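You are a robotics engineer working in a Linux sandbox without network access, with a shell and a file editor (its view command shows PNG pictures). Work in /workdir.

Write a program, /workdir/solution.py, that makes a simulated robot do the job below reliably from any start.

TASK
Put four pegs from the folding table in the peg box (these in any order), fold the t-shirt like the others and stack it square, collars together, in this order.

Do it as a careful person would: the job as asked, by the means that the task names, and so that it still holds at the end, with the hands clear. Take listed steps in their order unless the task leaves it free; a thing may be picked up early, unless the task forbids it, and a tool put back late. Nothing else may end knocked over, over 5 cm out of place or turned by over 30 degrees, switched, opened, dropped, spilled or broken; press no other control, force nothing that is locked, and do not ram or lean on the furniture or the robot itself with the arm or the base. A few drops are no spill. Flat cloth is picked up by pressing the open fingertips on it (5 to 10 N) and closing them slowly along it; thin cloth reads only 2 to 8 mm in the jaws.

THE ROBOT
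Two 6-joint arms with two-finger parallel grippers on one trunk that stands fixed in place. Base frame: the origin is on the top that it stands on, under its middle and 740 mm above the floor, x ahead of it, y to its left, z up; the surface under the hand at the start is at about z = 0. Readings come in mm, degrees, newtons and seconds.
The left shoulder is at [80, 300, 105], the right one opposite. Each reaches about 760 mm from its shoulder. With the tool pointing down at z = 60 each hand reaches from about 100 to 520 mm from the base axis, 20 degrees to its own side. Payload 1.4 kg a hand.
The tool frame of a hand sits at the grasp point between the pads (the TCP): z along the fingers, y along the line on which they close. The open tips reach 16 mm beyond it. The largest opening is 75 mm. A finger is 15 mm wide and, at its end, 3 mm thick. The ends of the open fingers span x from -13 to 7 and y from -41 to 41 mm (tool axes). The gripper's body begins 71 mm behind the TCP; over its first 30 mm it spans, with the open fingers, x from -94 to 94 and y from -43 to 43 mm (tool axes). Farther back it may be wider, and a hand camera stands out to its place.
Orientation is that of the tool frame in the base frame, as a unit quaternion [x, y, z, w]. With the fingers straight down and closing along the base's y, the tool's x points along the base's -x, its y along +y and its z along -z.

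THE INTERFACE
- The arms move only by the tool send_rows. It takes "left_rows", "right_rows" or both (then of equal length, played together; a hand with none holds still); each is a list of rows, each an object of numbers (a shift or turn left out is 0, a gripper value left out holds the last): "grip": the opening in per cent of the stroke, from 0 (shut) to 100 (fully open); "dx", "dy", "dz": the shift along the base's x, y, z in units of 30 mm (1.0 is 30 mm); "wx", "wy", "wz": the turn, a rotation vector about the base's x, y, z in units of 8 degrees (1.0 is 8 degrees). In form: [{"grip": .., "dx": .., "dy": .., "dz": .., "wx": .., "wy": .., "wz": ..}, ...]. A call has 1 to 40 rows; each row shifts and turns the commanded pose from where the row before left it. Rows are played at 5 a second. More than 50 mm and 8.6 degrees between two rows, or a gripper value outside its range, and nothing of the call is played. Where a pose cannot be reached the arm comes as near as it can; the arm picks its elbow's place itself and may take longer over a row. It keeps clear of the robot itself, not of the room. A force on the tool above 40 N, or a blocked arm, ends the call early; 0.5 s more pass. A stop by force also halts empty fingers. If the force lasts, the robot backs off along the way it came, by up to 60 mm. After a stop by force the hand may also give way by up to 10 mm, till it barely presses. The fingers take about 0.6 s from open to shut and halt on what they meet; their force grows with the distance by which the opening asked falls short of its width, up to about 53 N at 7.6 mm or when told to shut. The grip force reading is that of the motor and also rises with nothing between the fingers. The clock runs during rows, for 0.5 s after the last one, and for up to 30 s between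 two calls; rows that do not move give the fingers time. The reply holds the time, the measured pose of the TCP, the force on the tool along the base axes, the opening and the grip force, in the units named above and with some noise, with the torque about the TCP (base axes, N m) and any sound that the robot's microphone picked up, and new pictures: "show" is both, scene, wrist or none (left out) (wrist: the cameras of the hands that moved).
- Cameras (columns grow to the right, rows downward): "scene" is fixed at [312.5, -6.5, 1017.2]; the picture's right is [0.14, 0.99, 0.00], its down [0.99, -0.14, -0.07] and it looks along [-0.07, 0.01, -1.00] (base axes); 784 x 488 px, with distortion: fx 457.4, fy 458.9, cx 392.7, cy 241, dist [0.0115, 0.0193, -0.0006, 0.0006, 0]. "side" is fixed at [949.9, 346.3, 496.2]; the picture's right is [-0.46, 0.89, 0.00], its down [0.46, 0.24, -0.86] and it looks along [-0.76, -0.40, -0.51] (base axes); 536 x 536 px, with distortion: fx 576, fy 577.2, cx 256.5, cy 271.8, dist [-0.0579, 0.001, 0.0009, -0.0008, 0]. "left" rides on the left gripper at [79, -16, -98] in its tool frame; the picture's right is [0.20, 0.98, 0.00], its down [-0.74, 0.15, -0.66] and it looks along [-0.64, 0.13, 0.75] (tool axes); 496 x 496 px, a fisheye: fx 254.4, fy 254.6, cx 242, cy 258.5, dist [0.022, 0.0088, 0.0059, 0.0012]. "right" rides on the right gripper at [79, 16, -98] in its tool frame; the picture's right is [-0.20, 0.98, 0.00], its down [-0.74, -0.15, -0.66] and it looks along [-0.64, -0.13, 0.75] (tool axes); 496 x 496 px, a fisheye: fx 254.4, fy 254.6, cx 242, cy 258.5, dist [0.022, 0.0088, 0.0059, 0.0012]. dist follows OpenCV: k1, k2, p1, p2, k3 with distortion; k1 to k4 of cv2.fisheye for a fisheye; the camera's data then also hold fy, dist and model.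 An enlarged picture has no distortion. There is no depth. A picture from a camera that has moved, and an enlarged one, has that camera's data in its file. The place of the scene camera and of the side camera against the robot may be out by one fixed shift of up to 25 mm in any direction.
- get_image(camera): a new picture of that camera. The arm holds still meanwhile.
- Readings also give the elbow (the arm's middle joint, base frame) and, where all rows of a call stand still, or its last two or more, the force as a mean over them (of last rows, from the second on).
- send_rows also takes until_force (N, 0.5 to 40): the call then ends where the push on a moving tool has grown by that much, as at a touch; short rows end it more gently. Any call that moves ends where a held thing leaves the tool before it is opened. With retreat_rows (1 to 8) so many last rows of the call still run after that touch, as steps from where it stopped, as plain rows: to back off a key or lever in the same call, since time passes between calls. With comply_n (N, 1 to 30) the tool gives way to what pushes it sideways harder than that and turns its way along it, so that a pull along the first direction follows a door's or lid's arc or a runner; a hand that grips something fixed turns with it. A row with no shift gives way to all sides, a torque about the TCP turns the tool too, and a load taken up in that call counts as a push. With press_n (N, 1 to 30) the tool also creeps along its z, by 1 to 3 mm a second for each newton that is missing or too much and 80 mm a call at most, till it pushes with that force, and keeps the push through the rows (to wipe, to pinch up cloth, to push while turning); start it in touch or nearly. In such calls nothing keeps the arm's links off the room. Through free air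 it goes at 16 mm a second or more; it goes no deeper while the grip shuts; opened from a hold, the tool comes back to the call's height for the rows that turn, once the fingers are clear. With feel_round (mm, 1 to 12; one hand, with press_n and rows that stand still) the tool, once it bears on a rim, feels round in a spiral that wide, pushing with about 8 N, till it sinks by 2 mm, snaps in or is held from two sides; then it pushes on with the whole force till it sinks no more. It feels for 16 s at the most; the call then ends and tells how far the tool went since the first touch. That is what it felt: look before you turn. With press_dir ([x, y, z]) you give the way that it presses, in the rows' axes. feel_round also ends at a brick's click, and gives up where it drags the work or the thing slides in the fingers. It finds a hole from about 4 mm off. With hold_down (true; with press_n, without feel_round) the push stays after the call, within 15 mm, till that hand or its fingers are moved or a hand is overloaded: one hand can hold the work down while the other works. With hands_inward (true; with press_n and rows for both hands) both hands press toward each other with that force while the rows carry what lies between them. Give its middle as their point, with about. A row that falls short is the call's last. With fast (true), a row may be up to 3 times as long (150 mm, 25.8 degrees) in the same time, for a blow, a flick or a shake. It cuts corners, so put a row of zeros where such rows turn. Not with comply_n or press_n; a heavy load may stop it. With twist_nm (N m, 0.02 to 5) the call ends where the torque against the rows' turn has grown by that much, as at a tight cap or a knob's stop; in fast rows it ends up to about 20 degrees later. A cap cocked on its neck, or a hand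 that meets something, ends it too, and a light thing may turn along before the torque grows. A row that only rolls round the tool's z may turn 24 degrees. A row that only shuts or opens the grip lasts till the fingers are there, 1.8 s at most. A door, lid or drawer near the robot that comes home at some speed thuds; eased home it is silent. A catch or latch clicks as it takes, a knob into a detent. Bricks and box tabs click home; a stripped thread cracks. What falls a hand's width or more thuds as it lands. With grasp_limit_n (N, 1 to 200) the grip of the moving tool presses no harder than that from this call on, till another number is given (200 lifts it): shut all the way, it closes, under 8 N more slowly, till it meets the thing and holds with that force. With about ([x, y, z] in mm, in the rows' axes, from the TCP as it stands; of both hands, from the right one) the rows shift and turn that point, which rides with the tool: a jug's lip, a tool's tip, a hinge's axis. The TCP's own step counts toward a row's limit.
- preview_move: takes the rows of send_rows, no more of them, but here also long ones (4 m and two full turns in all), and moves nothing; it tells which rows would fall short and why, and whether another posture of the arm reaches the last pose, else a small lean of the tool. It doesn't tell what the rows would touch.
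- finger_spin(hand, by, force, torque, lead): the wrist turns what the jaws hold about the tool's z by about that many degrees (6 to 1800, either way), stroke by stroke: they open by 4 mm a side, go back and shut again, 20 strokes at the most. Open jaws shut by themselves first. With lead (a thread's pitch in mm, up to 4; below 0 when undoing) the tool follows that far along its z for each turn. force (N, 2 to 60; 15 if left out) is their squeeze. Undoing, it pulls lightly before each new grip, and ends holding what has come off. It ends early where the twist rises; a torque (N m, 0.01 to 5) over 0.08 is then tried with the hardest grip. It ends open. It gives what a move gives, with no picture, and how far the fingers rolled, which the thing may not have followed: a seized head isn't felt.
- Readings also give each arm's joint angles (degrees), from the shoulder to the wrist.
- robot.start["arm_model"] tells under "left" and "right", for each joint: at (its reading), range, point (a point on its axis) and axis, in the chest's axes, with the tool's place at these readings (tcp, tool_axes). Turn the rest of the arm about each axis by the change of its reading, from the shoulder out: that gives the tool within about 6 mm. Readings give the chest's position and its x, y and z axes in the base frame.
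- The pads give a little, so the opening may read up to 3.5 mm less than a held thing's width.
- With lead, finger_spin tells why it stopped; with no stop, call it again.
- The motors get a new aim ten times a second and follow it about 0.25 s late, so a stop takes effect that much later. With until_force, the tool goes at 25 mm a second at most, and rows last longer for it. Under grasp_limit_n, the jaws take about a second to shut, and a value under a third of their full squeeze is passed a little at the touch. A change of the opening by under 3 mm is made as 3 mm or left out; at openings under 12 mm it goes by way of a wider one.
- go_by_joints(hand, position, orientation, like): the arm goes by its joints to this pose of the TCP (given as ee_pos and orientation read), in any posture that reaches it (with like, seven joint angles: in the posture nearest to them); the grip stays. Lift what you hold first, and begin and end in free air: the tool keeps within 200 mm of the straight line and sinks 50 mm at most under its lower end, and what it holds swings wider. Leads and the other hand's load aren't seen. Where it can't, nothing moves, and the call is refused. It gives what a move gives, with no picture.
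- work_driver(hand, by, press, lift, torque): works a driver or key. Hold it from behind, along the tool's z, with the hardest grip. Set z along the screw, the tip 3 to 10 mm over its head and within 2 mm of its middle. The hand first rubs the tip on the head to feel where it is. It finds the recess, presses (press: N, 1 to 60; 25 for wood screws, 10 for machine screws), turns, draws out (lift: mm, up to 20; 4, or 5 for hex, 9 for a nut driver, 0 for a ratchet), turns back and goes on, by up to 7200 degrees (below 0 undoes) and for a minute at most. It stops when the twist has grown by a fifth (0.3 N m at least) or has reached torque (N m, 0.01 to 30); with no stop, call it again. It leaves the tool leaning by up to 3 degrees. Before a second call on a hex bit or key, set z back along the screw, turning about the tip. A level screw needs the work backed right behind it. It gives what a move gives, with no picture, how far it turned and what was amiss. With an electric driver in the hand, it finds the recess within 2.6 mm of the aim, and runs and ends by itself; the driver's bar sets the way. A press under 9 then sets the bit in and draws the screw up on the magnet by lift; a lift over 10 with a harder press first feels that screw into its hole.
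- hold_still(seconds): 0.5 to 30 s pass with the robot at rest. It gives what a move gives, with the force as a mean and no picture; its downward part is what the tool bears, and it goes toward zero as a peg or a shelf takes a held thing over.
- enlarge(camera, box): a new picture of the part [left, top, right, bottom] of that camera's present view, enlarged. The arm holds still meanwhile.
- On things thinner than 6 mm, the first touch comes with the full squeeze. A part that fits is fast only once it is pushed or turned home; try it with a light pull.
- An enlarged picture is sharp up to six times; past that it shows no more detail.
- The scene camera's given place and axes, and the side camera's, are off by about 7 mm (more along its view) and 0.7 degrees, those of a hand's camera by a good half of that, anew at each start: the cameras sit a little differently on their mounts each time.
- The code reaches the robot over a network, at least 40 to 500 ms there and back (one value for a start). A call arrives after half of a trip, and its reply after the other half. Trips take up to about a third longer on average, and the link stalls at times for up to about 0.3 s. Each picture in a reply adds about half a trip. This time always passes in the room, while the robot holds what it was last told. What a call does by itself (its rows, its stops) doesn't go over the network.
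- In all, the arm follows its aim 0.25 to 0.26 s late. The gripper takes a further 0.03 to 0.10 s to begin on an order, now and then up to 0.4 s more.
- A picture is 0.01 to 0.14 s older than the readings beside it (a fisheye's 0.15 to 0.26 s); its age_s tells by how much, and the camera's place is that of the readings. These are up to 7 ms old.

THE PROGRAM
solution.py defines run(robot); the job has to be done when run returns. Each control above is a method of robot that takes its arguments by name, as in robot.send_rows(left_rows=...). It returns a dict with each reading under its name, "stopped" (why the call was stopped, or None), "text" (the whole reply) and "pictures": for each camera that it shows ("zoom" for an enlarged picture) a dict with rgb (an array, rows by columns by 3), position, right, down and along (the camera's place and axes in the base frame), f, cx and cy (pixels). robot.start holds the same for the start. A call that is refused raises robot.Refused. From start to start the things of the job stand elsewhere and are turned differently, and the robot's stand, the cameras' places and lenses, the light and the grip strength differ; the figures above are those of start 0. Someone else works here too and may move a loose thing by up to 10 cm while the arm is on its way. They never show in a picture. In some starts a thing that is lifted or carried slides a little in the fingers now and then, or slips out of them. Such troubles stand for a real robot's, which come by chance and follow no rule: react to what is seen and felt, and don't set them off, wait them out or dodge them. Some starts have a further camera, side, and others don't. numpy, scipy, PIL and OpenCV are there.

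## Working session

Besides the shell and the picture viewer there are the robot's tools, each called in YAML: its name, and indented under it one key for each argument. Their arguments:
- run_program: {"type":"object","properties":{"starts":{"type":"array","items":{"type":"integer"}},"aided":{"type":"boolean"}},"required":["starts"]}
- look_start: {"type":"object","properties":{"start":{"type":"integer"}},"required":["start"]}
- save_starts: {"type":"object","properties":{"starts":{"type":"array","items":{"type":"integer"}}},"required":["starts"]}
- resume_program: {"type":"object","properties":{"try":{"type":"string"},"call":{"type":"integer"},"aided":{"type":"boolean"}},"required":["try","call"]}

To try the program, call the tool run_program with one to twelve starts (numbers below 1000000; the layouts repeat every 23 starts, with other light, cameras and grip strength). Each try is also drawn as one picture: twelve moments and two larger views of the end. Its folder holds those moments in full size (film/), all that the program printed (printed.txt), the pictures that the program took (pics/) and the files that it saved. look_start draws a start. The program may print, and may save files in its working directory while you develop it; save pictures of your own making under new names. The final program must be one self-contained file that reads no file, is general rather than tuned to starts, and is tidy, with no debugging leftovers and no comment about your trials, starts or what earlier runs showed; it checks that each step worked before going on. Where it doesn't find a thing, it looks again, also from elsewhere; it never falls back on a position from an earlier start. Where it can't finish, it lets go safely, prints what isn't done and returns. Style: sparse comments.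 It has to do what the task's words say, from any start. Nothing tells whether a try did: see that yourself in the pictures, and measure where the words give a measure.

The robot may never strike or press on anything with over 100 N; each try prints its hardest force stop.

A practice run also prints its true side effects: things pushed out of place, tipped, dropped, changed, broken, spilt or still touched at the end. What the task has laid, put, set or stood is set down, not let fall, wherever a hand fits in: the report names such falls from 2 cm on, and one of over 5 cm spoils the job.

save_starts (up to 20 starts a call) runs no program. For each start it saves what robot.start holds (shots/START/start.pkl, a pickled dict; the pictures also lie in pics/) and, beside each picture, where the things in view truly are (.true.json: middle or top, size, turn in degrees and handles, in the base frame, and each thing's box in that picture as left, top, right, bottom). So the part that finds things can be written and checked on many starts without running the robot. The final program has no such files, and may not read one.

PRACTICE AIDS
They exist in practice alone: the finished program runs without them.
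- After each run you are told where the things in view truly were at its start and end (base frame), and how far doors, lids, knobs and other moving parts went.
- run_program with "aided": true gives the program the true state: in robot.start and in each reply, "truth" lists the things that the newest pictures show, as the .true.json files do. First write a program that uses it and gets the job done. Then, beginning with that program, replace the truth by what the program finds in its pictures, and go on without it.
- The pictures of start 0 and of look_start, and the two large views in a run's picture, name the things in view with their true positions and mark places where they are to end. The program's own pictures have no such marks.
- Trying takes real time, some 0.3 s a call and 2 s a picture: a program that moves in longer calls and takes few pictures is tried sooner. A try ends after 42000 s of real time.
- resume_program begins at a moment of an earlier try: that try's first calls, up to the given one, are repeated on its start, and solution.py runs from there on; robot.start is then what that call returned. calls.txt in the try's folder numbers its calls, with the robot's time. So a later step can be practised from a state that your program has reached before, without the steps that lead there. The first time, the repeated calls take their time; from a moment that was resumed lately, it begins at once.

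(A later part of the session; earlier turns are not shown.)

```bash
cd /workdir && cat src/a_kin.py src/b_rig.py
```

```text
"""Puts the pegs in their box, then spreads, folds and stacks the t-shirt."""
import itertools
import math

import cv2
import numpy as np
from scipy import ndimage, optimize
from scipy.spatial.transform import Rotation as Rot

HANDS = ('left', 'right')
SIDE = {'left': 1.0, 'right': -1.0}
OTHER = {'left': 'right', 'right': 'left'}
UP = np.array([0.0, 0.0, 1.0])


class Failed(Exception):
    """A step that could not be completed."""


def unit(v):
    v = np.asarray(v, float)
    return v / max(np.linalg.norm(v), 1e-9)


def dist(a, b):
    return float(np.linalg.norm(np.asarray(a, float) - np.asarray(b, float)))


def at(p, z):
    return np.array([p[0], p[1], z], float)


def heading(v):
    return math.degrees(math.atan2(v[1], v[0]))


def way(deg):
    return np.array([math.cos(math.radians(deg)), math.sin(math.radians(deg))])


def wrap(deg, period=360.0):
    return (deg + period / 2) % period - period / 2


def rot_z(deg):
    c, s = way(deg)
    return np.array([[c, -s, 0], [s, c, 0], [0, 0, 1]])


def rot_y(deg):
    c, s = way(deg)
    return np.array([[c, 0, s], [0, 1, 0], [-s, 0, c]])


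def rot_x(deg):
    c, s = way(deg)
    return np.array([[1, 0, 0], [0, c, -s], [0, s, c]])


def rotation(vector):
    return cv2.Rodrigues(np.radians(np.asarray(vector, float)))[0]


def turn_between(A, B):
    return Rot.from_matrix(B @ A.T).as_rotvec(degrees=True)


def waypoint(p, z, yaw=0.0, lean=(0.0, 0.0)):
    """[x, y, z, yaw, lean x, lean y]: the jaws close across the yaw, the fingers point along the lean."""
    return np.array([p[0], p[1], z, yaw, lean[0], lean[1]], float)


def raised(w, z):
    return waypoint(w, z, w[3], w[4:])


def attitude(w):
    toward = heading(w[4:])
    return rot_z(toward) @ rot_y(180 - math.hypot(w[4], w[5])) @ rot_z(toward - w[3])


def tip_drop(w, opening):
    """How far the lowest point of the fingertips lies under the TCP."""
    down = -attitude(w)[2]
    return 16 * down[2] + 6 * abs(down[0]) + (opening / 2 + 2) * abs(down[1])


class Arm:
    """Kinematics of one arm, with the measured errors of its joints and camera mount."""
    UPPER, FORE, WRIST, BEND = 264.1, 252.2, 74.1, 13.76
    TOOL = np.array([44.0, 0.0, 166.2])
    LOW = np.array([-148.0, -88, 30, -88, 2, -118])
    HIGH = np.array([173.0, 118, 175, 88, 178, 118])

    def __init__(self, hand):
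        self.side = SIDE[hand]
        self.base = np.array([60.0, 300.0 * self.side])
        self.errors = np.zeros(15)

    def joints(self, p, R):
        w = p - R @ self.TOOL - at(self.base, 105.0)
        az = math.atan2(w[1], w[0])
        out = np.array([math.cos(az), math.sin(az), 0.0])
        z = R[:, 2]
        pitch = (math.atan2(z @ out, z[2]) + 1) % (2 * math.pi) - 1
        swing = math.asin(max(-1.0, min(1.0, z[1] * out[0] - z[0] * out[1])))
        r = math.hypot(w[0], w[1]) - 20 - self.WRIST * math.sin(pitch)
        h = w[2] - self.WRIST * math.cos(pitch)
        c = max(-1.0, min(1.0, (r * r + h * h - self.UPPER ** 2 - self.FORE ** 2) / (2 * self.UPPER * self.FORE)))
        elbow = math.acos(c)
        q2 = math.degrees(math.atan2(r, h) - math.atan2(self.FORE * math.sin(elbow), self.UPPER + self.FORE * c))
        q3 = math.degrees(elbow) + self.BEND
        x0 = out * math.cos(pitch) - UP * math.sin(pitch)
        roll = math.atan2(-R[:, 1] @ x0, R[:, 0] @ x0)
        return np.array([-self.side * math.degrees(az), q2, q3, math.degrees(pitch) - q2 - q3,
                         90 + self.side * math.degrees(swing), -self.side * math.degrees(roll)])

    def links(self, q):
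        """Upper arm, forearm and wrist link as (up, out) vectors."""
        return np.array([self.UPPER * way(q[1]), self.FORE * way(q[1] + q[2] - self.BEND), self.WRIST * way(sum(q[1:4]))])

    def pose(self, q):
        up, out = self.links(q).sum(0)
        az = -self.side * q[0]
        R = rot_z(az) @ rot_y(sum(q[1:4])) @ rot_x(self.side * (90 - q[4])) @ rot_z(-self.side * q[5])
        return at(self.base + (20 + out) * way(az), 105 + up) + R @ self.TOOL, R

    def slack(self, q):
        """True less read joint angles: fixed offsets, and sag that grows with the lever."""
        levers = np.cumsum((self.links(q)[:, 1] * (1, 1, 1.8))[::-1])[::-1]
        slack = self.errors[:6].copy()
        slack[1:4] += self.errors[6:9] * (levers - (300, 150, 60)) / 300
        return slack

    def true_pose(self, p, R):
        q = self.joints(p, R)
        nominal, true = self.pose(q), self.pose(q + self.slack(q))
        return p + true[0] - nominal[0], true[1] @ nominal[1].T @ R

    def order(self, w):
        """The pose to command so that the tool truly comes to a waypoint."""
        q = self.joints(w[:3], attitude(w))
        return self.pose(q - self.slack(q - self.slack(q)))

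    def margin(self, w):
        q = self.joints(w[:3], attitude(w))
        if q[2] < self.BEND + 1:
            return -99.0
        q = q - self.slack(q)
        return min((q - self.LOW).min(), (self.HIGH - q).min())

    def radial(self, p):
        return heading(p[:2] - self.base)

    def span(self, p):
        return dist(p[:2], self.base)

    def fitted(self, w, room=3.0):
        """The waypoint, leaned outward as far as the arm needs; None if out of reach."""
        out = np.r_[0, 0, 0, 0, unit(w[:2] - self.base)]
        for extra in range(0, 130, 3):
            if self.margin(w + extra * out) > room:
                return w + extra * out
        return None

    def within(self, w, room=3.0):
        """The nearest waypoint that the arm can take."""
        w = np.array(w, float)
        for _ in range(25):
            fit = self.fitted(w, room)
            if fit is not None:
                return fit
            w[:3] += 15 * unit(at(self.base + 380 * unit(w[:2] - self.base), 200) - w[:3])
            w[3] += np.clip(self.radial(w) - w[3], -4, 4)
        return w

    def yaws(self, p, closing):
        """The yaws within the wrist's range with which the jaws close along a heading."""
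        az = self.radial(p)
        roll = wrap(closing + 90 - az, 180)
        return [az + r for r in (roll, roll - math.copysign(180, roll)) if abs(r) < 112]

    def describe(self, p, R):
        lean = math.degrees(math.acos(max(-1.0, min(1.0, -R[2, 2])))) * unit(R[:2, 2])
        flat = attitude(waypoint(p, 0, 0, lean)).T @ R
        az = self.radial(p)
        return waypoint(p, p[2], az + wrap(-heading(flat[:, 0]) - az), lean)

    def route(self, start, end, height):
        """Up, round the arm's own base and over to above the end."""
        start, end = raised(start, max(start[2], height)), raised(end, max(end[2], height))
        path = []
        for t in np.linspace(0, 1, 5):
            w = start + t * (end - start)
            az = self.radial(start) + t * (self.radial(end) - self.radial(start))
            w[:2] = self.base + (self.span(start) + t * (self.span(end) - self.span(start))) * way(az)
            path.append(w)
        return path


class Rig:
    """Plays paths of true waypoints as rows and keeps track of the commanded poses."""

    def __init__(self, robot):
        self.robot = robot
        self.last = robot.start
        self.arms = {hand: Arm(hand) for hand in HANDS}
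        self.aim, self.sent = {}, {}
        self.opening = {hand: float(robot.start[hand + '_width']) for hand in HANDS}
        self.cut_short = False
        self.scene_error = np.zeros(6)
        for hand in HANDS:
            self.sync(hand)

    def call(self, name, **args):
        reply = getattr(self.robot, name)(**args)
        if 'left_ee_pos' in reply:
            self.last = reply
        return reply

    def reading(self, hand):
        return np.array(self.last[hand + '_ee_pos'], float), Rot.from_quat(self.last[hand + '_orientation']).as_matrix()

    def pos(self, hand):
        return self.arms[hand].true_pose(*self.reading(hand))[0]

    def width(self, hand):
        return float(self.last[hand + '_width'])

    def sync(self, hand, pose=None):
        self.sent[hand] = pose or self.reading(hand)
        self.aim[hand] = self.arms[hand].describe(*self.arms[hand].true_pose(*self.sent[hand]))

    def here(self, hand, z=None, shift=(0.0, 0.0)):
        w = self.aim[hand]
        return waypoint(w[:2] + shift, w[2] if z is None else z, w[3], w[4:])

    def track(self, paths, speed):
        """Cuts paths with equally many waypoints into steps of one row each."""
        knots = {h: [self.aim[h]] + [self.arms[h].within(w) for w in np.atleast_2d(p)] for h, p in paths.items()}
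        track = {h: [k[0]] for h, k in knots.items()}
        limit = (135.0, 23.0) if speed > 230 else (47.0, 8.0)
        for i in range(len(next(iter(knots.values()))) - 1):
            count = max(self.steps(k[i], k[i + 1], speed / 5, min(limit[1], max(8.0, speed / 28))) for k in knots.values())
            for j in range(1, count + 1):
                goal = {h: self.arms[h].within(k[i] + (k[i + 1] - k[i]) * j / count, 1.5) for h, k in knots.items()}
                parts = max(self.steps(track[h][-1], goal[h], *limit) for h in knots)
                for h in knots:
                    track[h] += list(np.linspace(track[h][-1], goal[h], parts + 1)[1:])
        return {h: t[1:] for h, t in track.items()}

    @staticmethod
    def steps(a, b, length, angle):
        turn = max(np.linalg.norm(turn_between(attitude(a), attitude(b))), abs(b[3] - a[3]))
        return max(1, math.ceil(max(dist(a[:3], b[:3]) / length, turn / angle)))

    def rows(self, hand, poses):
        rows = []
        for (p, R), (q, S) in zip([self.sent[hand]] + poses, poses):
            values = np.r_[(q - p) / 30, turn_between(R, S) / 8]
            rows.append(dict(zip(('dx', 'dy', 'dz', 'wx', 'wy', 'wz'), map(float, values))))
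        return rows

    def move(self, paths, speed=230.0, openings=None, rest=0, **options):
        """Follows the paths; openings (mm) are ordered in the first row. Returns whether all rows ran."""
        track = self.track(paths, speed)
        return self.play({h: t + t[-1:] * rest for h, t in track.items()},
                         {h: {0: w} for h, w in (openings or {}).items()}, **options)

    def play(self, track, openings, **options):
        poses = {h: [self.arms[h].order(w) for w in t] for h, t in track.items()}
        rows = {h: self.rows(h, p) for h, p in poses.items()}
        for hand, orders in openings.items():
            for i, opening in orders.items():
                rows[hand][i]['grip'] = float(np.clip(opening / 0.75, 0, 100))
                self.opening[hand] = opening
        sizes = np.array([[math.hypot(r['dx'], r['dy'], r['dz']) * 30 / 49.8, math.hypot(r['wx'], r['wy'], r['wz']) * 8 / 8.55]
                          for hand_rows in rows.values() for r in hand_rows])
        if sizes.max() > 1:
            options['fast'] = True
        for first in range(0, len(sizes) // len(rows), 40):
            reply = self.call('send_rows', **{h + '_rows': r[first:first + 40] for h, r in rows.items()}, **options)
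            self.cut_short = bool(reply.get('stopped')) or 'approached as far' in reply.get('text', '')
            for hand in rows:
                last = min(first + 40, len(rows[hand])) - 1
                self.aim[hand], self.sent[hand] = track[hand][last], poses[hand][last]
                if self.cut_short:
                    self.sync(hand)
            if self.cut_short:
                return False
        return True

    def jaws(self, openings, **options):
        return self.move({h: self.here(h) for h in openings}, openings=openings, **options)

    def travel(self, goals, height=150.0, **options):
        """Goes over everything on the table to the goals."""
        for _ in range(3):
            paths = {h: self.arms[h].route(self.aim[h], w, height) + [w] for h, w in goals.items()}
            if self.move(paths, speed=430, **options):
                return True
        return False

    def park(self, hands=HANDS):
        goals = {h: waypoint((115, 600 * SIDE[h]), 200, 80 * SIDE[h]) for h in hands}
        goals = {h: w for h, w in goals.items() if dist(self.aim[h][:3], w[:3]) > 25}
        if goals:
            self.travel(goals, rest=1)
        for hand in goals:
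            if dist(self.reading(hand)[0], self.sent[hand][0]) > 5:
                self.sync(hand)

    def can_follow(self, hand, path):
        """Whether the arm, coming from where it is, takes these waypoints without meeting the robot."""
        arm = self.arms[hand]
        if any(arm.margin(w) < 3 for w in path):
            return False
        path = [arm.within(w) for w in arm.route(self.aim[hand], path[0], 150.0)] + list(path)
        try:
            reply = self.call('preview_move', **{hand + '_rows': self.rows(hand, [arm.order(w) for w in path])})
        except self.robot.Refused:
            return False
        return 'fall short' not in reply['text']

    def scene_view(self, region=None):
        """A picture of the scene camera, enlarged to a region's corners where those are given."""
        picture = self.robot.start['pictures']['scene']
        if region is not None:
            pixels = View(picture).moved(self.scene_error).pixels(np.c_[region, np.zeros(len(region))])
            size = np.array(picture['rgb'].shape[1::-1]) - 1
            box = np.r_[np.clip(pixels.min(0), 0, size - 80), np.clip(pixels.max(0), 80, size)]
            picture = self.call('enlarge', camera='scene', box=[int(v) for v in box])['pictures']['zoom']
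        else:
            picture = self.call('get_image', camera='scene')['pictures']['scene']
        return View(picture).moved(self.scene_error)

    def wrist_view(self, hand):
        picture = self.call('get_image', camera=hand)['pictures'][hand]
        view = View(picture)
        view.hide_gripper(*self.reading(hand), self.width(hand))
        return view.on_arm(self.arms[hand], *self.reading(hand))

    def peek(self, point, radius, hands=HANDS):
        """A wrist picture of a round patch of the table, from as straight above as an arm can manage."""
        ring = np.array([at(point + radius * way(a), 20) for a in range(0, 360, 30)])
        options = []
        for hand in hands:
            arm, picture = self.arms[hand], self.robot.start['pictures'][hand]
            p = np.array(self.robot.start[hand + '_ee_pos'], float)
            R = Rot.from_quat(self.robot.start[hand + '_orientation']).as_matrix()
            lens = View(picture)
            lens.hide_gripper(p, R, 0)
            az = arm.radial(point)
            for back, z, roll in itertools.product(range(-120, 281, 50), (160, 230, 300), (0, 45, -45, 90, -90)):
                w = arm.fitted(waypoint(point - back * way(az), z, az + roll))
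                if w is None or arm.span(point) - back < 210 or dist(w[:2], (0, 0)) < 200:
                    continue
                turn = attitude(w) @ R.T
                view = View(picture, w[:3] + turn @ (lens.place - p), turn @ lens.axes)
                u, v = np.clip(view.pixels(ring), 0, len(lens.clear) - 1).astype(int).T
                missed = np.mean((lens.clear[v, u] == 0) | (np.minimum(u, v) < 8) | (np.maximum(u, v) > len(lens.clear) - 9))
                options.append((np.sum((ring - view.place) ** 2, 1).max() / view.place[2] ** 1.5 * (1 + 6 * missed), hand, w))
        if not options:
            return None
        _, hand, w = min(options, key=lambda option: option[0])
        self.park([OTHER[hand]])
        self.travel({hand: w}, openings={hand: 0}, rest=1)
        return self.wrist_view(hand)
```

```bash
cd /workdir && cat src/c_view.py src/d_things.py
```

```text
CELL = 2.0
ORIGIN = np.array([-80.0, -660.0])
GRID = np.stack(np.meshgrid(np.arange(ORIGIN[0], 900, CELL), np.arange(ORIGIN[1], 660, CELL), indexing='ij'), -1)


def place_of(cells):
    return ORIGIN + CELL * np.asarray(cells, float)


def cell_of(points):
    return (np.asarray(points, float)[..., :2] - ORIGIN) / CELL


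def disc(radius):
    return cv2.getStructuringElement(cv2.MORPH_ELLIPSE, (2 * int(round(radius / CELL)) + 1,) * 2)


def grown(mask, radius):
    change = cv2.dilate if radius > 0 else cv2.erode
    return change(mask.astype(np.uint8), disc(abs(radius))) > 0


def filled(polygon):
    mask = np.zeros(GRID.shape[:2], np.uint8)
    return cv2.fillPoly(mask, [np.round(cell_of(polygon)[:, ::-1] * 16).astype(np.int32)], 1, shift=4) > 0


def rectangle(centre, yaw, length, width):
    return centre + np.array([[1, 1], [-1, 1], [-1, -1], [1, -1]]) * (length / 2, width / 2) @ [way(yaw), way(yaw + 90)]


def largest(mask, weight=None):
    labels, count = ndimage.label(mask)
    if count == 0:
        return mask
    return labels == 1 + np.argmax(ndimage.sum(mask if weight is None else weight, labels, range(1, count + 1)))


def sample(image, points):
    return ndimage.map_coordinates(image.astype(np.float32), np.moveaxis(cell_of(points), -1, 0), order=1)


def on_table(place, rays):
    return place[:2] - rays[:, :2] * place[2] / rays[:, 2:]


class View:
    """A picture with its camera's pose."""

    def __init__(self, picture, place=None, axes=None, clear=None):
        self.picture = picture
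        self.place = np.array(picture['position'], float) if place is None else place
        self.axes = np.stack([picture['right'], picture['down'], picture['along']], 1) if axes is None else axes
        self.clear = np.ones(picture['rgb'].shape[:2], np.uint8) if clear is None else clear

    def moved(self, change):
        return View(self.picture, self.place + change[:3], rotation(change[3:]) @ self.axes, self.clear)

    def on_arm(self, arm, p, R):
        """The view as it truly lies when the tool reads as (p, R)."""
        q, S = arm.true_pose(p, R)
        place = q + S @ (R.T @ (self.place - p) + arm.errors[9:12])
        return View(self.picture, place, S @ rotation(arm.errors[12:]) @ R.T @ self.axes, self.clear)

    def hide_gripper(self, p, R, opening):
        cam = self.picture
        v, u = np.indices(self.clear.shape)
        a, b = (u - cam['cx']) / cam['f'], (v - cam['cy']) / cam['f']
        r = np.hypot(a, b) + 1e-6
        angle = r / (1 + cam.get('dist', [0])[0] * r * r)
        rays = np.stack([a / r * np.sin(angle), b / r * np.sin(angle), np.cos(angle)], -1) @ (R.T @ self.axes).T
        eye = R.T @ (self.place - p)
        hidden = r > 1.1
        for x in (14, -16):
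            hit = eye + rays * ((x - eye[0]) / np.minimum(rays[..., :1], -1e-3))
            side, z = np.abs(hit[..., 1]) - opening / 2, hit[..., 2]
            hidden |= (z < 24) & (side > -7) & (side < 16 - 0.45 * z) | (z < -45)
        self.clear = (~hidden).astype(np.uint8)

    def pixels(self, points):
        cam = self.picture
        x, y, z = np.moveaxis((points - self.place) @ self.axes, -1, 0)
        k = cam.get('dist')
        if cam.get('model') == 'fisheye':
            r = np.hypot(x, y) + 1e-9
            t = np.arctan2(r, z)
            gain = t * np.polyval([*k[::-1], 1], t * t) / r
            a, b = x * gain, y * gain
        else:
            a, b = x / np.maximum(z, 1), y / np.maximum(z, 1)
            if k is not None:
                r2 = np.minimum(a * a + b * b, 2)
                gain = np.polyval([k[4], k[1], k[0], 1], r2)
                a, b = (a * gain + 2 * k[2] * a * b + k[3] * (r2 + 2 * a * a),
                        b * gain + 2 * k[3] * a * b + k[2] * (r2 + 2 * b * b))
        return np.stack([cam['f'] * a + cam['cx'], cam.get('fy', cam['f']) * b + cam['cy']], -1)

    def plan(self, z=0.0):
        """The picture laid onto the level z, and where it shows something."""
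        uv = self.pixels(np.dstack([GRID, np.full(GRID.shape[:2], z)])).astype(np.float32)
        rgb = cv2.remap(self.picture['rgb'].astype(np.float32), uv, None, cv2.INTER_LINEAR, borderMode=cv2.BORDER_REPLICATE)
        seen = cv2.remap(self.clear, uv, None, cv2.INTER_NEAREST) > 0
        return rgb + 4, seen & (self.slant() < 2.6)

    def slant(self):
        return np.hypot(*np.moveaxis(GRID - self.place[:2], -1, 0)) / self.place[2]

    def grain(self, slant=9.0):
        """The fine pattern of the bare table top."""
        rgb, seen = self.plan()
        r, g, b = cv2.split(cv2.GaussianBlur(rgb, (0, 0), 1))
        wood = grown(seen & (r > 1.1 * g) & (r < 2 * g) & (g > 1.03 * b) & (g < 2.6 * b) & (self.slant() < slant), -6)
        level = np.log(rgb.sum(2) + 10)
        fine = cv2.GaussianBlur(level, (0, 0), 0.9) - cv2.GaussianBlur(level, (0, 0), 3)
        scale = 3 * np.median(np.abs(fine[wood])) if wood.any() else 1.0
        return (np.tanh(fine / scale) * wood).astype(np.float32), wood


def slopes(image):
    both = cv2.GaussianBlur(np.dstack([cv2.Sobel(image, -1, 1, 0), cv2.Sobel(image, -1, 0, 1)]), (0, 0), 0.8)
    return (both / (both.std((0, 1)) + 1e-6)).astype(np.float32)


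def rough_match(view, reference, known):
    """The shift, rise and turn of a wrist view that best lays its grain on the reference."""
    grain, wood = view.grain(1.0)
    if (wood & known).sum() < 2000:
        return None
    middle, half, search = np.argwhere(wood & known).mean(0), 75, 36
    target = slopes(cv2.getRectSubPix(reference, (2 * (half + search),) * 2, tuple(middle[::-1])))
    tries = []
    for yaw, scale in itertools.product(np.arange(-7.5, 8, 1.5), np.arange(0.88, 1.13, 0.03)):
        warp = cv2.getRotationMatrix2D(tuple(middle[::-1]), yaw, scale)
        warp[:, 2] += half - 0.5 - middle[::-1]
        score = cv2.matchTemplate(target, slopes(cv2.warpAffine(grain, warp, (2 * half,) * 2)), cv2.TM_CCORR)
        tries.append((score.max(), yaw, scale, *np.unravel_index(score.argmax(), score.shape)))
    _, yaw, scale, i, j = max(tries)
    place = at(place_of(middle + (i - search, j - search)), 0) + scale * rot_z(yaw) @ (view.place - at(place_of(middle), 0))
    return np.r_[place - view.place, 0, 0, yaw]


def patch_matches(view, reference, known, search, slant):
    """Rays of the view, the table points they match, weights across the grain, and the patches tried."""
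    grain, wood = view.grain(slant)
    n, edge = 16, 16 + search
    share = cv2.blur((wood & known).astype(np.float32), (2 * n, 2 * n))
    cells = edge + 12 * np.argwhere(share[edge:-edge:12, edge:-edge:12] > 0.7)
    found = []
    for r, c in cells:
        score = cv2.matchTemplate(reference[r - edge:r + edge, c - edge:c + edge], grain[r - n:r + n, c - n:c + n],
                                  cv2.TM_CCOEFF_NORMED).astype(float)
        i, j = np.unravel_index(score.argmax(), score.shape)
        if score[i, j] < 0.45 or not 0 < min(i, j) <= max(i, j) < 2 * search:
            continue
        s = score[i - 1:i + 2, j - 1:j + 2]
        mixed = (s[0, 2] + s[2, 0] - s[0, 0] - s[2, 2]) / 4
        curve = np.array([[2 * s[1, 1] - s[0, 1] - s[2, 1], mixed], [mixed, 2 * s[1, 1] - s[1, 0] - s[1, 2]]])
        if np.linalg.det(curve) > 1e-6:
            step = np.linalg.solve(curve, [s[2, 1] - s[0, 1], s[1, 2] - s[1, 0]]) / 2
            if np.abs(step).max() < 1.5:
                found.append((at(place_of((r, c)), 0), place_of((r + i - search, c + j - search) + step),
                              np.linalg.cholesky(curve / np.trace(curve)).T))
    if len(found) < 10:
        return None
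    points, targets, weights = map(np.array, zip(*found))
    return (points - view.place) @ view.axes, targets, weights, len(cells)


def mismatch(view, rays, targets, weights):
    return np.einsum('nij,nj->ni', weights, on_table(view.place, rays @ view.axes.T) - targets).ravel()


def match_grain(view, reference, known):
    """Matches between a wrist view and the scene camera's plan of the table, or None where unsure."""
    change = rough_match(view, reference, known)
    if change is None:
        return None
    for search, slant, spread in ((5, 0.8, 2.0), (5, 1.1, 1.5), (4, 1.4, 1.0), (3, 1.6, 0.5)):
        found = patch_matches(view.moved(change), reference, known, search, slant)
        if found is None:
            return None
        change = optimize.least_squares(lambda x: np.r_[mismatch(view.moved(x), *found[:3]), x[:3] / 60, x[3:] / 8],
                                        change, loss='cauchy', f_scale=spread).x
    close = np.abs(mismatch(view.moved(change), *found[:3])).reshape(-1, 2).max(1) < 0.8
    return [part[close] for part in found[:3]] if close.sum() > max(25, 0.55 * found[3]) else None


def adjust(scene, shots, arms):
    """Fits the arms' errors to (hand, reading, view, matches) shots; returns the scene camera's error."""
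    spread = np.r_[[15.0] * 3, [0.6] * 3, np.tile([1.5] * 6 + [0.5] * 3 + [2.5] * 3 + [0.3] * 3, 2)]
    usual = np.zeros(36)
    usual[[12, 27]] = 0.8

    def residuals(x):
        arms['left'].errors, arms['right'].errors = x[6:21], x[21:]
        true_scene, parts = scene.moved(x[:6]), [(x - usual) / spread]
        for hand, reading, view, (rays, targets, weights) in shots:
            sights = (np.c_[targets, np.zeros(len(targets))] - scene.place) @ scene.axes @ true_scene.axes.T
            error = mismatch(view.on_arm(arms[hand], *reading), rays, on_table(true_scene.place, sights), weights)
            parts.append(6 * np.arcsinh(error / 2) / math.sqrt(len(error)))
        return np.concatenate(parts)

    best = optimize.least_squares(residuals, usual, x_scale=spread, max_nfev=30).x
    residuals(best)
    return best[:6]


BOX = (140.0, 100.0, 40.0)
PILE_TOP = 42.0


def tints(view, z, table=None):
    """Brightness, redness and blueness against the table's wood, and where they are known."""
    rgb, seen = view.plan(z)
    if table is not None:
        seen &= table
    r, g, b = cv2.split(np.log(rgb))
    shades = np.stack([g, r - g, b - g])
    wood = seen & (r > g + 0.1) & (g > b) & (np.abs(GRID - (330, 0)) < 330).all(-1)
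    level = np.median(shades[:, wood], 1) if wood.sum() > 200 else (4.7, 0.35, -0.4)
    return (*(shades - np.reshape(level, (3, 1, 1))), seen)


def find_table(view):
    """The table top as [[x0, y0], [x1, y1]]; sides out of view are left open."""
    bright, red, blue, seen = tints(view, 0.0)
    red, blue = (cv2.GaussianBlur(c, (0, 0), 1.5) for c in (red, blue))
    wood = (np.abs(red + 0.25 * blue) < 0.075) & (np.abs(blue) < 0.4)
    limits = np.zeros((2, 2))
    for axis, strips in ((0, (-240, -80, 80, 240)), (1, (180, 300, 420, 540, 610))):
        bands = [seen & (np.abs(GRID[..., 1 - axis] - strip) < 35) for strip in strips]
        counts = np.array([band.sum(1 - axis) for band in bands])
        share = (np.array([(wood & band).sum(1 - axis) for band in bands]) / np.maximum(counts, 20)).max(0)
        share = np.where((counts > 20).sum(0) > 2, share - 0.6, 0.001)
        middle = int(cell_of((330, 0))[axis])
        limits[0, axis] = ORIGIN[axis] + CELL * (middle - np.argmax(np.cumsum(share[middle::-1])))
        limits[1, axis] = ORIGIN[axis] + CELL * (middle + np.argmax(np.cumsum(share[middle:])))
    return limits


def find_box(view, table, guess=None):
    """Centre and yaw of the green box, from its outline."""
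    bright, red, blue, seen = tints(view, BOX[2] / 2, grown(table, 30))
    rgb = view.plan(BOX[2] / 2)[0]
    green = seen & (red < -0.3) & (rgb[..., 1] > 1.14 * rgb[..., 2]) & (rgb[..., 1] > 0.97 * rgb[..., 0])
    green = grown(grown(green, -2), 2)
    green &= largest(grown(green, 16), green)
    if green.sum() < 700:
        return None
    cells = np.argwhere(green)
    hull = cv2.convexHull(place_of(cells).astype(np.float32))[:, 0]
    gain = np.where(filled(hull), 1.0, -1.0 * seen).astype(np.float32)
    rows = np.cumsum(gain, 1)

    def loss(x):
        corners = rectangle(x[:2], x[2], *BOX[:2]) - view.place[:2]
        scales = (view.place[2] - BOX[2] / 2) / (view.place[2] - np.array([0, BOX[2]]))
        outline = cv2.convexHull((view.place[:2] + np.vstack([corners * s for s in scales])).astype(np.float32), clockwise=True)[:, 0]
        ring = np.linspace(outline, np.roll(outline, -1, 0), 41).transpose(1, 0, 2)
        return float((sample(rows, (ring[:, 1:] + ring[:, :-1]) / 2 - (0, CELL / 2)) * np.diff(ring[..., 0])).sum()) * -1

    centre, _, yaw = cv2.minAreaRect(hull)
    starts = [np.r_[centre, yaw + turn] for turn in (0, 45, 90, 135)] + ([np.r_[guess[0], guess[1]]] if guess else [])
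    fits = [optimize.minimize(loss, x, method='Nelder-Mead', options=dict(
        initial_simplex=np.vstack([x, x + 10 * np.eye(3)]), xatol=0.3, fatol=5)) for x in starts]
    best = min(fits, key=lambda fit: fit.fun).x
    return best[:2], best[2]


def find_pegs(view, table):
    """(centre, yaw) of the pale bars of a peg's size."""
    bright, red, blue, seen = tints(view, 13.0, table)
    smooth = cv2.GaussianBlur(bright, (0, 0), 0.7)
    ground = cv2.medianBlur(np.clip(128 + 80 * smooth, 0, 255).astype(np.uint8), 31)
    contrast = np.where(seen & (np.abs(red + 0.08) < 0.25) & (blue < 0.5), smooth - (ground - 128.0) / 80, 0)
    labels, count = ndimage.label(grown(grown(contrast > 0.14, 4), -4))
    bare = (np.abs(red) < 0.14) & (np.abs(blue) < 0.45) & (np.abs(bright) < 0.6)
    pegs = []
    for index, window in enumerate(ndimage.find_objects(labels), 1):
        blob = labels[window] == index
        if not 80 < blob.sum() < 900:
            continue
        peak = np.percentile(contrast[window][blob], 85)
        points = GRID[window][blob & (contrast[window] > 0.5 * peak)]
        if peak < 0.22 or len(points) < 50:
            continue
        axis = np.linalg.eigh(np.cov(points.T))[1][:, 1]
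        frame = np.array([axis, (-axis[1], axis[0])])
        low, high = np.percentile(points @ frame.T, (0.5, 99.5), axis=0)
        centre = (low + high) / 2 @ frame
        ring = filled(rectangle(centre, heading(axis), 130, 70)) & ~filled(rectangle(centre, heading(axis), 100, 40)) & seen
        if 62 < (high - low)[0] < 98 and 7 < (high - low)[1] < 26 and bare[ring].sum() > 0.45 * ring.sum():
            pegs.append((centre, heading(axis)))
    return pegs


def measure_packet(mask):
    """Centre, yaw, length and width of a folded shirt's outline."""
    points = GRID[mask]
    _, (a, b), yaw = cv2.minAreaRect(points.astype(np.float32))
    yaw += 0 if a > b else 90
    for _ in range(3):
        along, across = points @ way(yaw), points @ way(yaw + 90)
        stations = along.min() + np.ptp(along) * np.linspace(0.2, 0.8, 9)
        middles = [(c.max() + c.min()) / 2 for c in (across[np.abs(along - s) < 7] for s in stations)]
        yaw += math.degrees(np.polyfit(stations, middles, 1)[0])
    frame = np.array([way(yaw), way(yaw + 90)])
    low, high = np.percentile(points @ frame.T, (0.03, 99.97), axis=0)
    return (low + high) / 2 @ frame, yaw, *(high - low + CELL)


def pile_mask(view, table):
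    bright, red, blue, seen = tints(view, PILE_TOP - 8, table)
    score = np.where(seen & (blue < 0.3) & (red > -0.36) & (red < 0.12), bright - 2 * red - 0.3 * np.clip(blue, -1, 1), 0)
    broad = cv2.GaussianBlur(score.astype(np.float32), (0, 0), 12)
    mask = grown(grown(cv2.GaussianBlur(score, (0, 0), 0.8) > max(0.38, 0.48 * broad.max()), 4), -4)
    mask = grown(grown(ndimage.binary_fill_holes(mask), -6), 6)
    return largest(mask, np.maximum(broad - 0.6 * broad.max(), 0)), bright, seen


def find_pile(view, table):
    """Centre, heading of the collar end, length and width of the pile's top shirt; None if it is cut off."""
    mask, bright, seen = pile_mask(view, table)
    if mask.sum() < 5000 or (grown(mask, 6) & ~view.plan(PILE_TOP - 8)[1]).sum() > 60:
        return None
    centre, yaw, length, width = measure_packet(mask)
    notch = filled(cv2.convexHull(GRID[mask].astype(np.float32))[:, 0]) & ~mask
    relief = np.abs(cv2.GaussianBlur(bright, (0, 0), 1.5) - cv2.GaussianBlur(bright, (0, 0), 5)) * grown(mask, -22)
    ends = [filled(rectangle(centre + s * way(yaw) * (length / 2 - 45), yaw, 90, 110)) for s in (1, -1)]
    votes = sum((cue[ends[0]].sum() - cue[ends[1]].sum()) / (cue[ends[0] | ends[1]].sum() + floor) for cue, floor in ((notch, 60), (relief, 1)))
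    return centre, yaw + (0 if votes > 0 else 180), length, width
```

```bash
cd /workdir && cat src/e_pegs.py src/f_shirt.py src/devlog.py src/exp5.py; cat tmp/common.py tmp/lib.py
```

```text
SURVEY_POSES = ((230, 100, -50), (420, 130, 30), (330, 240, -10), (330, -110, -100), (490, 110, -85), (210, -50, -45),
                (300, 40, -70), (380, 200, -60), (260, 160, -100))
PEG_SLOTS = ((21, 0, 6), (-21, 0, 6), (0, 0, 6), (0, 28, 22))
SEARCH_SPOTS = ((300, -200), (300, 200), (500, 0), (200, 0), (500, -350), (500, 350), (250, -450), (680, -100))


class Bench:
    """The table as the robot knows it: calibration, the pile, and the work with pegs and box."""

    def __init__(self, rig):
        self.rig = rig
        self.table = None
        self.pile = None
        self.box_home = self.box_aside = None

    def look(self, region=None):
        self.rig.park()
        return self.rig.scene_view(region)

    def survey(self):
        """Relates both arms to the scene camera by the wood grain, then measures the pile."""
        rig = self.rig
        scene = self.look()
        self.mark_table(scene)
        reference, known = scene.grain()
        shots, glances = [], []
        for hand in HANDS:
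            matched = 0
            for i, (x, y, yaw) in enumerate(SURVEY_POSES):
                if i >= 6 and matched >= 4:
                    break
                rig.travel({hand: waypoint((x, y * SIDE[hand]), 160, yaw * SIDE[hand])}, openings={hand: 0}, rest=1)
                glances.append((hand, rig.reading(hand), rig.wrist_view(hand)))
                matches = match_grain(glances[-1][2], reference, known & self.table)
                note('grain', hand, i, None if matches is None else len(matches[0]))  # dev
                if matches is not None:
                    shots.append((*glances[-1], matches))
                    matched += 1
            rig.park()
        rig.scene_error = adjust(scene, shots, rig.arms)
        note('calibration', rig.scene_error, rig.arms['left'].errors, rig.arms['right'].errors)  # dev
        for hand in HANDS:
            rig.sync(hand, rig.sent[hand])
        scene = scene.moved(rig.scene_error)
        self.mark_table(scene)
        self.measure_pile([scene] + [view.on_arm(rig.arms[hand], *reading) for hand, reading, view in glances])

    def mark_table(self, view):
        self.limits = find_table(view)
        self.table = ((GRID > self.limits[0]) & (GRID < self.limits[1])).all(-1)
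        note('table', self.limits.ravel())  # dev

    def measure_pile(self, views):
        masks = [pile_mask(view, self.table)[0] for view in views]
        spots = [GRID[m].mean(0) for m in sorted(masks, key=lambda m: abs(m.sum() - 10000))[:2] if m.sum() > 400]
        for spot in spots + [np.array(s, float) for s in SEARCH_SPOTS]:
            for _ in range(2):
                view = self.rig.peek(spot, 160)
                if view is None:
                    break
                self.pile = find_pile(view, self.table)
                note('pile', spot, self.pile)  # dev
                if self.pile and dist(self.pile[0], spot) < 45 and 150 < self.pile[3] < self.pile[2] < 300:
                    return
                mask = pile_mask(view, self.table)[0]
                if mask.sum() < 400:
                    break
                spot = GRID[mask].mean(0)
        self.pile = None

    def search(self, finder):
        """What a finder makes of the scene picture or, failing that, of wrist pictures round the table."""
        found = finder(self.look())
        for spot in SEARCH_SPOTS:
            if found or not sample(self.table, np.array([spot], float))[0]:
                continue
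            view = self.rig.peek(np.array(spot, float), 170)
            found = view and finder(view)
        return found

    def locate_box(self):
        box = self.search(lambda view: find_box(view, self.table))
        if not box:
            raise Failed('the peg box was not found')
        return box

    def loose_pegs(self, view, box):
        inside = filled(rectangle(*box, *BOX[:2]))
        return [peg for peg in find_pegs(view, self.table) if sample(inside, peg[0][None])[0] < 0.5]

    def stow_pegs(self):
        stowed, on_table, tries = 0, 0, []
        for _ in range(14):
            view = self.look()
            box = find_box(view, self.table) or self.locate_box()
            pegs = self.loose_pegs(view, box)
            on_table = max(on_table, len(pegs))
            stowed = min(stowed, max(on_table, 4) - len(pegs))
            note('pegs', stowed, box, pegs)  # dev
            if stowed >= 4:
                return
            pegs = pegs or self.search(lambda v: self.loose_pegs(v, box))
            if not pegs:
                break
            peg = min(pegs, key=lambda p: dist(p[0], box[0]) + 500 * sum(dist(p[0], t) < 20 for t in tries))
            earlier = sum(dist(peg[0], t) < 20 for t in tries)
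            tries.append(peg[0])
            stowed += self.stow(peg, box, PEG_SLOTS[stowed], view, earlier)
        raise Failed(f'only {stowed} of the four pegs are in the box')

    def grips(self, hand, p, closing, opening, height, tilts=(0,)):
        """(cost, waypoint) of the ways to stand the fingertips at a height over p, closing along a heading."""
        arm, found = self.rig.arms[hand], []
        for yaw, lean, tilt in itertools.product(arm.yaws(p, closing), range(-36, 37, 6), tilts):
            w = waypoint(p, 0, yaw, lean * way(yaw) + tilt * way(yaw + 90))
            w[2] = height + tip_drop(w, opening)
            if arm.margin(w) > 4 and arm.margin(raised(w, w[2] + 25)) > 2:
                found.append((abs(lean) + 2.5 * abs(tilt) + 0.03 * abs(yaw - arm.radial(p)) + 0.01 * arm.span(p), w))
        return sorted(found, key=lambda option: option[0])

    def carried(self, hand, pick, start, goal, rise):
        """Waypoints that bring a thing, held at pick, from the pose start to the pose goal or its half turn."""
        arm, found = self.rig.arms[hand], []
        for turn in wrap(goal[1] - start[1], 180) + np.array([0, -180, 180]):
            spin = rot_z(turn)[:2, :2]
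            w = waypoint(goal[0] + spin @ (pick[:2] - start[0]), pick[2] + rise, pick[3] + turn, spin @ pick[4:])
            if abs(w[3] - arm.radial(w)) < 114 and arm.margin(w) > 4:
                found.append(w)
        return found

    def plan_peg(self, peg, goals, skip):
        """Hand, pick and place for the first of the goals that the arms can serve."""
        for goal, rise in goals:
            options = [(cost + 0.02 * abs(place[3] - pick[3]), hand, pick, place) for hand in HANDS
                       for cost, pick in self.grips(hand, peg[0], peg[1] + 90, 36, 4, (0, 7, -7, 14, -14))
                       for place in self.carried(hand, pick, peg, goal, rise)]
            options.sort(key=lambda option: option[0])
            for _, hand, pick, place in options[3 * skip:][:16]:
                above = self.rig.arms[hand].within
                if self.rig.can_follow(hand, [above(raised(pick, 90)), pick, above(raised(pick, 90)), above(raised(place, 90)), place]):
                    return hand, pick, place, goal
        return None

    def stow(self, peg, box, slot, view, skip):
        """Brings a peg into the box, or to a free spot that both hands reach. Returns whether it is in the box."""
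        rig = self.rig

        def seat(box):
            return box[0] + slot[0] * way(box[1] + 90), box[1] + slot[1]

        _, red, blue, seen = tints(view, 0.0, self.table)
        taken = ~seen | (np.abs(red) > 0.2)
        for centre, yaw in find_pegs(view, self.table):
            taken |= filled(rectangle(centre, yaw, 90, 30))
        room = ndimage.distance_transform_edt(~grown(grown(taken, -3), 3)) * CELL
        free = GRID.reshape(-1, 2)[np.argmax(np.minimum(room, 90) - 0.15 * np.linalg.norm(GRID - (280, 0), axis=-1))]
        goals = [(seat(box), slot[2])] + [((free, yaw), 1) for yaw in (0, 60, 120)]
        plan = self.plan_peg(peg, goals, skip) or self.plan_peg(peg, goals, 0)
        note('plan', plan)  # dev
        if plan is None:
            return False
        hand, pick, place, goal = plan
        to_box = goal is goals[0][0]
        rig.travel({hand: raised(pick, 85)}, openings={hand: 38}, rest=1)
        close = [p for p in find_pegs(rig.wrist_view(hand), self.table) if dist(p[0], peg[0]) < 130]
        note('hover', [p[0] - peg[0] for p in close])  # dev
        if close and min(dist(p[0], peg[0]) for p in close) > 14 and not skip:
            return False
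        if not rig.move({hand: [raised(pick, 50), pick]}, speed=110, rest=1):
            rig.jaws({hand: 38})
            return False
        rig.jaws({hand: 0})
        if not 8 < rig.width(hand) < 24:
            rig.jaws({hand: 38})
            return False
        heap = grown(shirt_mask(view, self.table, 50.0), 60)
        way_over = np.array(rig.arms[hand].route(pick, place, 0))[:, :2]
        height = 145 if sample(heap, np.linspace(way_over[:-1], way_over[1:], 6)).any() else 85
        rig.move({hand: rig.arms[hand].route(pick, place, height) + [raised(place, 85)]}, rest=1)
        if to_box and rig.width(hand) > 8:
            now = find_box(rig.wrist_view(hand), self.table, box)
            note('box', now and (now[0] - box[0], wrap(now[1] - box[1], 180)))  # dev
            if now and (dist(now[0], box[0]) > 9 or abs(wrap(now[1] - box[1], 180)) > 8):
                box = self.locate_box()
                options = self.carried(hand, pick, peg, seat(box), slot[2])
                to_box = bool(options)
                place = options[0] if options else raised(pick, pick[2] + 1)
                rig.travel({hand: raised(place, 85)}, rest=1)
        if rig.width(hand) < 8:
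            return False
        seated = rig.move({hand: [raised(place, 55), place]}, speed=90, rest=1)
        held, sunk = rig.width(hand), rig.pos(hand)[2] - place[2]
        note('place', seated, held, sunk)  # dev
        rig.jaws({hand: held + 7})
        rig.move({hand: rig.here(hand, 80)}, speed=150)
        return to_box and held > 8

    def plan_drag(self, box, stations):
        """Hand and waypoints that drag the box by a wall through poses (centre, yaw or None)."""
        options = []
        for hand, side in itertools.product(HANDS, (0, 90, 180, 270)):
            wall = box[0] + way(box[1] + side) * (BOX[side % 180 // 90] / 2 - 4)
            for cost, pick in self.grips(hand, wall, box[1] + side, 8, 24, (0, 6, -6)):
                for end in self.carried(hand, pick, box, stations[-1], 0):
                    path = [pick]
                    for centre, yaw in stations:
                        turn = (end[3] - pick[3]) * (yaw == stations[-1][1])
                        spin = rot_z(turn)[:2, :2]
                        path.append(waypoint(centre + spin @ (pick[:2] - box[0]), pick[2], pick[3] + turn, spin @ pick[4:]))
                    options.append((cost + 0.05 * abs(end[3] - pick[3]) + 10 * (side % 180 > 0), hand, path))
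        options.sort(key=lambda option: option[0])
        for _, hand, path in options[:30]:
            above = self.rig.arms[hand].within
            if self.rig.can_follow(hand, [above(raised(path[0], 95))] + path + [above(raised(path[-1], 95))]):
                return hand, path
        return None

    def drag_box(self, box, stations):
        """Returns the box's pose after one attempt."""
        rig = self.rig
        plan = self.plan_drag(box, stations)
        note('drag', box, stations, plan)  # dev
        if plan is None:
            return box
        hand, path = plan
        rig.park([OTHER[hand]])
        rig.travel({hand: raised(path[0], 95)}, openings={hand: 26}, rest=1)
        now = find_box(rig.wrist_view(hand), self.table, box)
        note('box', now and (now[0] - box[0], wrap(now[1] - box[1], 180)))  # dev
        if now and dist(now[0], box[0]) > 12:
            return now
        if rig.move({hand: [raised(path[0], 68), path[0]]}, speed=90, rest=1):
            rig.jaws({hand: 0}, grasp_limit_n=25)
            if 2 < rig.width(hand) < 15:
                rig.move({hand: path[1:]}, speed=130, rest=1)
            rig.jaws({hand: 22}, grasp_limit_n=200)
        rig.move({hand: rig.here(hand, 95)}, speed=150, rest=1)
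        return find_box(rig.wrist_view(hand), self.table, stations[-1]) or self.locate_box()

    def clear_box(self):
        """Slides the box beside the trunk, to make room for the shirt."""
        box = self.box_home = self.locate_box()
        x = max(self.limits[0, 0], -45) + BOX[0] / 2 + 6
        for attempt in range(5):
            y = math.copysign(118, box[0][1] * (1 if attempt < 3 else -1))
            goal = np.array([x, y])
            if dist(box[0], goal) < 14 and abs(wrap(box[1], 180)) < 10:
                break
            stations = [(goal + (140, 0), 0.0)] if dist(box[0], goal) > 45 else []
            if 45 < dist(box[0], goal) < 150:
                stations.insert(0, (goal + (150, 0), None))
            box = self.drag_box(box, stations + [(goal, 0.0)])
            self.box_aside = box
        note('box aside', box)  # dev
        if box[0][0] > 70:
            raise Failed('the peg box could not be moved out of the way')

    def restore_box(self):
        box, home = self.box_aside, self.box_home
        for _ in range(4):
            if box is None or dist(box[0], home[0]) < 15 and abs(wrap(box[1] - home[1], 180)) < 10:
                self.box_aside = None
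                note('box home', box, home)  # dev
                return
            stations = [(np.array([180.0, box[0][1]]), None)] if box[0][0] < 130 else []
            box = self.box_aside = self.drag_box(box, stations + [home])
        raise Failed('the peg box is not back in its place')


def shirt_mask(view, table, z=3.0):
    rgb, seen = view.plan(z)
    r, g, b = cv2.split(rgb)
    loose = seen & table & (b > r + 6) & (b > 0.95 * g)
    return largest(grown(grown(loose, -2), 2), (b > 1.35 * r) & loose)


import pickle, time
_LOG = []
_F = []
def _fmt(x):
    if isinstance(x, np.ndarray): return np.round(x, 1).tolist()
    if isinstance(x, (float, np.floating)): return round(float(x), 2)
    if isinstance(x, (list, tuple)): return [_fmt(y) for y in x]
    if isinstance(x, dict): return {k: _fmt(y) for k, y in x.items()}
    return x
def note(*a):
    if not _F: _F.append(open('log.txt', 'w'))
    print(*[_fmt(x) for x in a], file=_F[0], flush=True)
    if not str(a[0]).startswith('  #'): _LOG.append(('note', a, {}))
_call = Rig.call
_N = [0]
def _logged(self, name, **kw):
    t = time.time()
    r = _call(self, name, **kw)
    _N[0] += 1
    notes = [l[:170] for l in r['text'].split('\n') if not l.startswith(('left_', 'right_', 'chest', 'time', 'left joints', 'right joints', 'taken', 'stops so far'))]
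    hands = [h for h in HANDS if h + '_rows' in kw and h + '_ee_pos' in r]
    st = ' '.join(f"{h[0]}{np.round(self.pos(h)).astype(int).tolist()} w{r[h+'_width']} F{np.round(r[h+'_ft_force']).astype(int).tolist()}" for h in hands)
    n = len(kw[hands[0] + '_rows']) if hands else kw.get('camera', '')
    note(f"  #{_N[0]} t={r.get('time')} +{time.time()-t:.0f}s {name} {n} {st}", *notes)
    for x in r.get('truth') or []:
        if x['name'] == 'blue t-shirt' and name != 'preview_move' and r.get('pictures'): note('  # shirt', np.array(x['own_corners']).astype(int).tolist(), x['neck'], x['lies_open'])
    _LOG.append((name, kw, dict(r, call=_N[0], errors={h: self.arms[h].errors.copy() for h in HANDS}, scene_error=self.scene_error.copy(), aim={h: self.aim[h].copy() for h in HANDS},
                 reading={h: self.reading(h) for h in HANDS}, widths={h: self.width(h) for h in HANDS})))
    return r
Rig.call = _logged
def dump(robot):
    with open('log.pkl', 'wb') as f: pickle.dump((robot.start, _LOG), f)

def run(robot):
    try:
        rig=Rig(robot); B=Bench(rig); B.survey(); B.stow_pegs(); B.clear_box()
        B.look(rectangle(np.array([380.,0]),0,560,620))
        h='right'; w=waypoint((200,-120),0,90); w[2]=-8+tip_drop(w,35)
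        for d in (0,0.6,1.2,2.5):
            rig.travel({h:raised(w,60)},height=60 if d else 150,openings={h:35},rest=1); rig.move({h:w},speed=130,rest=1); t=rig.last['time']
            rig.play({h:[w+[0,0,z*d,0,0,0] for z in (-1,0,-1,0)]},{h:{0:26,1:17,2:9,3:0}}); note('timing',d,rig.last['time']-t,rig.width(h),rig.pos(h)-w[:3])
        rig.move({h:raised(w,100)})
        B.restore_box(); B.look()
    except Exception as e:
        import traceback; note(traceback.format_exc()); print(repr(e)[:100])
    finally: dump(robot)
import pickle,cv2,numpy as np,json
def load(s): return pickle.load(open(f'/workdir/shots/{s}/start.pkl','rb'))
def truth(s,c='scene'): return json.load(open(f'/workdir/shots/{s}/pics/000_{c}.true.json'))['things']
def project(cam,P):
    P=np.asarray(P,float); d=P-np.asarray(cam['position'])
    x=d@np.asarray(cam['right']); y=d@np.asarray(cam['down']); z=d@np.asarray(cam['along'])
    k=cam.get('dist'); fy=cam.get('fy',cam['f'])
    if cam.get('model')=='fisheye':
        r=np.hypot(x,y)+1e-9; t=np.arctan2(r,z); t2=t*t
        s=t*(1+t2*(k[0]+t2*(k[1]+t2*(k[2]+t2*k[3]))))/r; a=x*s; b=y*s
    else:
        z=np.maximum(z,1e-3); a=x/z; b=y/z
        if k is not None:
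            r2=np.minimum(a*a+b*b,2); g=1+r2*(k[0]+r2*(k[1]+r2*k[4]))
            a,b=a*g+2*k[2]*a*b+k[3]*(r2+2*a*a), b*g+k[2]*(r2+2*b*b)+2*k[3]*a*b
    return np.stack([cam['f']*a+cam['cx'],fy*b+cam['cy']],-1)
def top(cam,z=0,x0=-100,x1=1000,y0=-700,y1=700,res=2.):
    xs=np.arange(x1,x0,-res); ys=np.arange(y1,y0,-res)
    X,Y=np.meshgrid(xs,ys,indexing='ij'); uv=project(cam,np.stack([X,Y,np.full_like(X,z)],-1)).astype(np.float32)
    return cv2.remap(cam['rgb'],uv[...,0],uv[...,1],cv2.INTER_LINEAR)
def runlog(run,s): return pickle.load(open(f'/workdir/runs/{run}_start{s}/log.pkl','rb'))
def sheet(ims,cols,path='/workdir/tmp/a.png',h=None):
    h=h or ims[0].shape[0]; ims=[cv2.resize(i,(int(round(i.shape[1]*h/i.shape[0])),h),interpolation=cv2.INTER_AREA) for i in ims]
    rows=[np.hstack(ims[i:i+cols]) for i in range(0,len(ims),cols)]; w=max(r.shape[1] for r in rows)
    cv2.imwrite(path,np.vstack([np.pad(r,((0,0),(0,w-r.shape[1]),(0,0))) for r in rows])[:,:,::-1])
def label(im,t):
    im=np.ascontiguousarray(im).copy(); cv2.putText(im,str(t),(4,18),0,0.6,(255,255,0),2); return im
import sys,glob; sys.path.insert(0,'/workdir/tmp')
from common import *
import time
for f in sorted(glob.glob('/workdir/src/[a-h]_*.py')): exec(compile(open(f).read(),f,'exec'))
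def show(a,x0=-80,x1=900,y0=-660,y1=660):
    a=np.asarray(a)
    if a.dtype==bool: a=a*255.
    if a.ndim==2: a=np.dstack([a]*3)
    i0,j0=cell_of((x0,y0)).astype(int); i1,j1=cell_of((x1,y1)).astype(int)
    return np.ascontiguousarray(np.clip(a[i0:i1,j0:j1],0,255).astype(np.uint8)[::-1,::-1])
def draw(im,pts,col=(255,0,0),closed=True):
    cv2.polylines(im,[np.round(cell_of(pts)[:,::-1]*16).astype(np.int32)],closed,col,1,cv2.LINE_8,4)
def dot(im,p,col=(255,0,0),r=3): cv2.circle(im,tuple(np.round(cell_of(p)[::-1]).astype(int).tolist()),r,col,-1)
def tmask(lim): return ((GRID>lim[0])&(GRID<lim[1])).all(-1)
```

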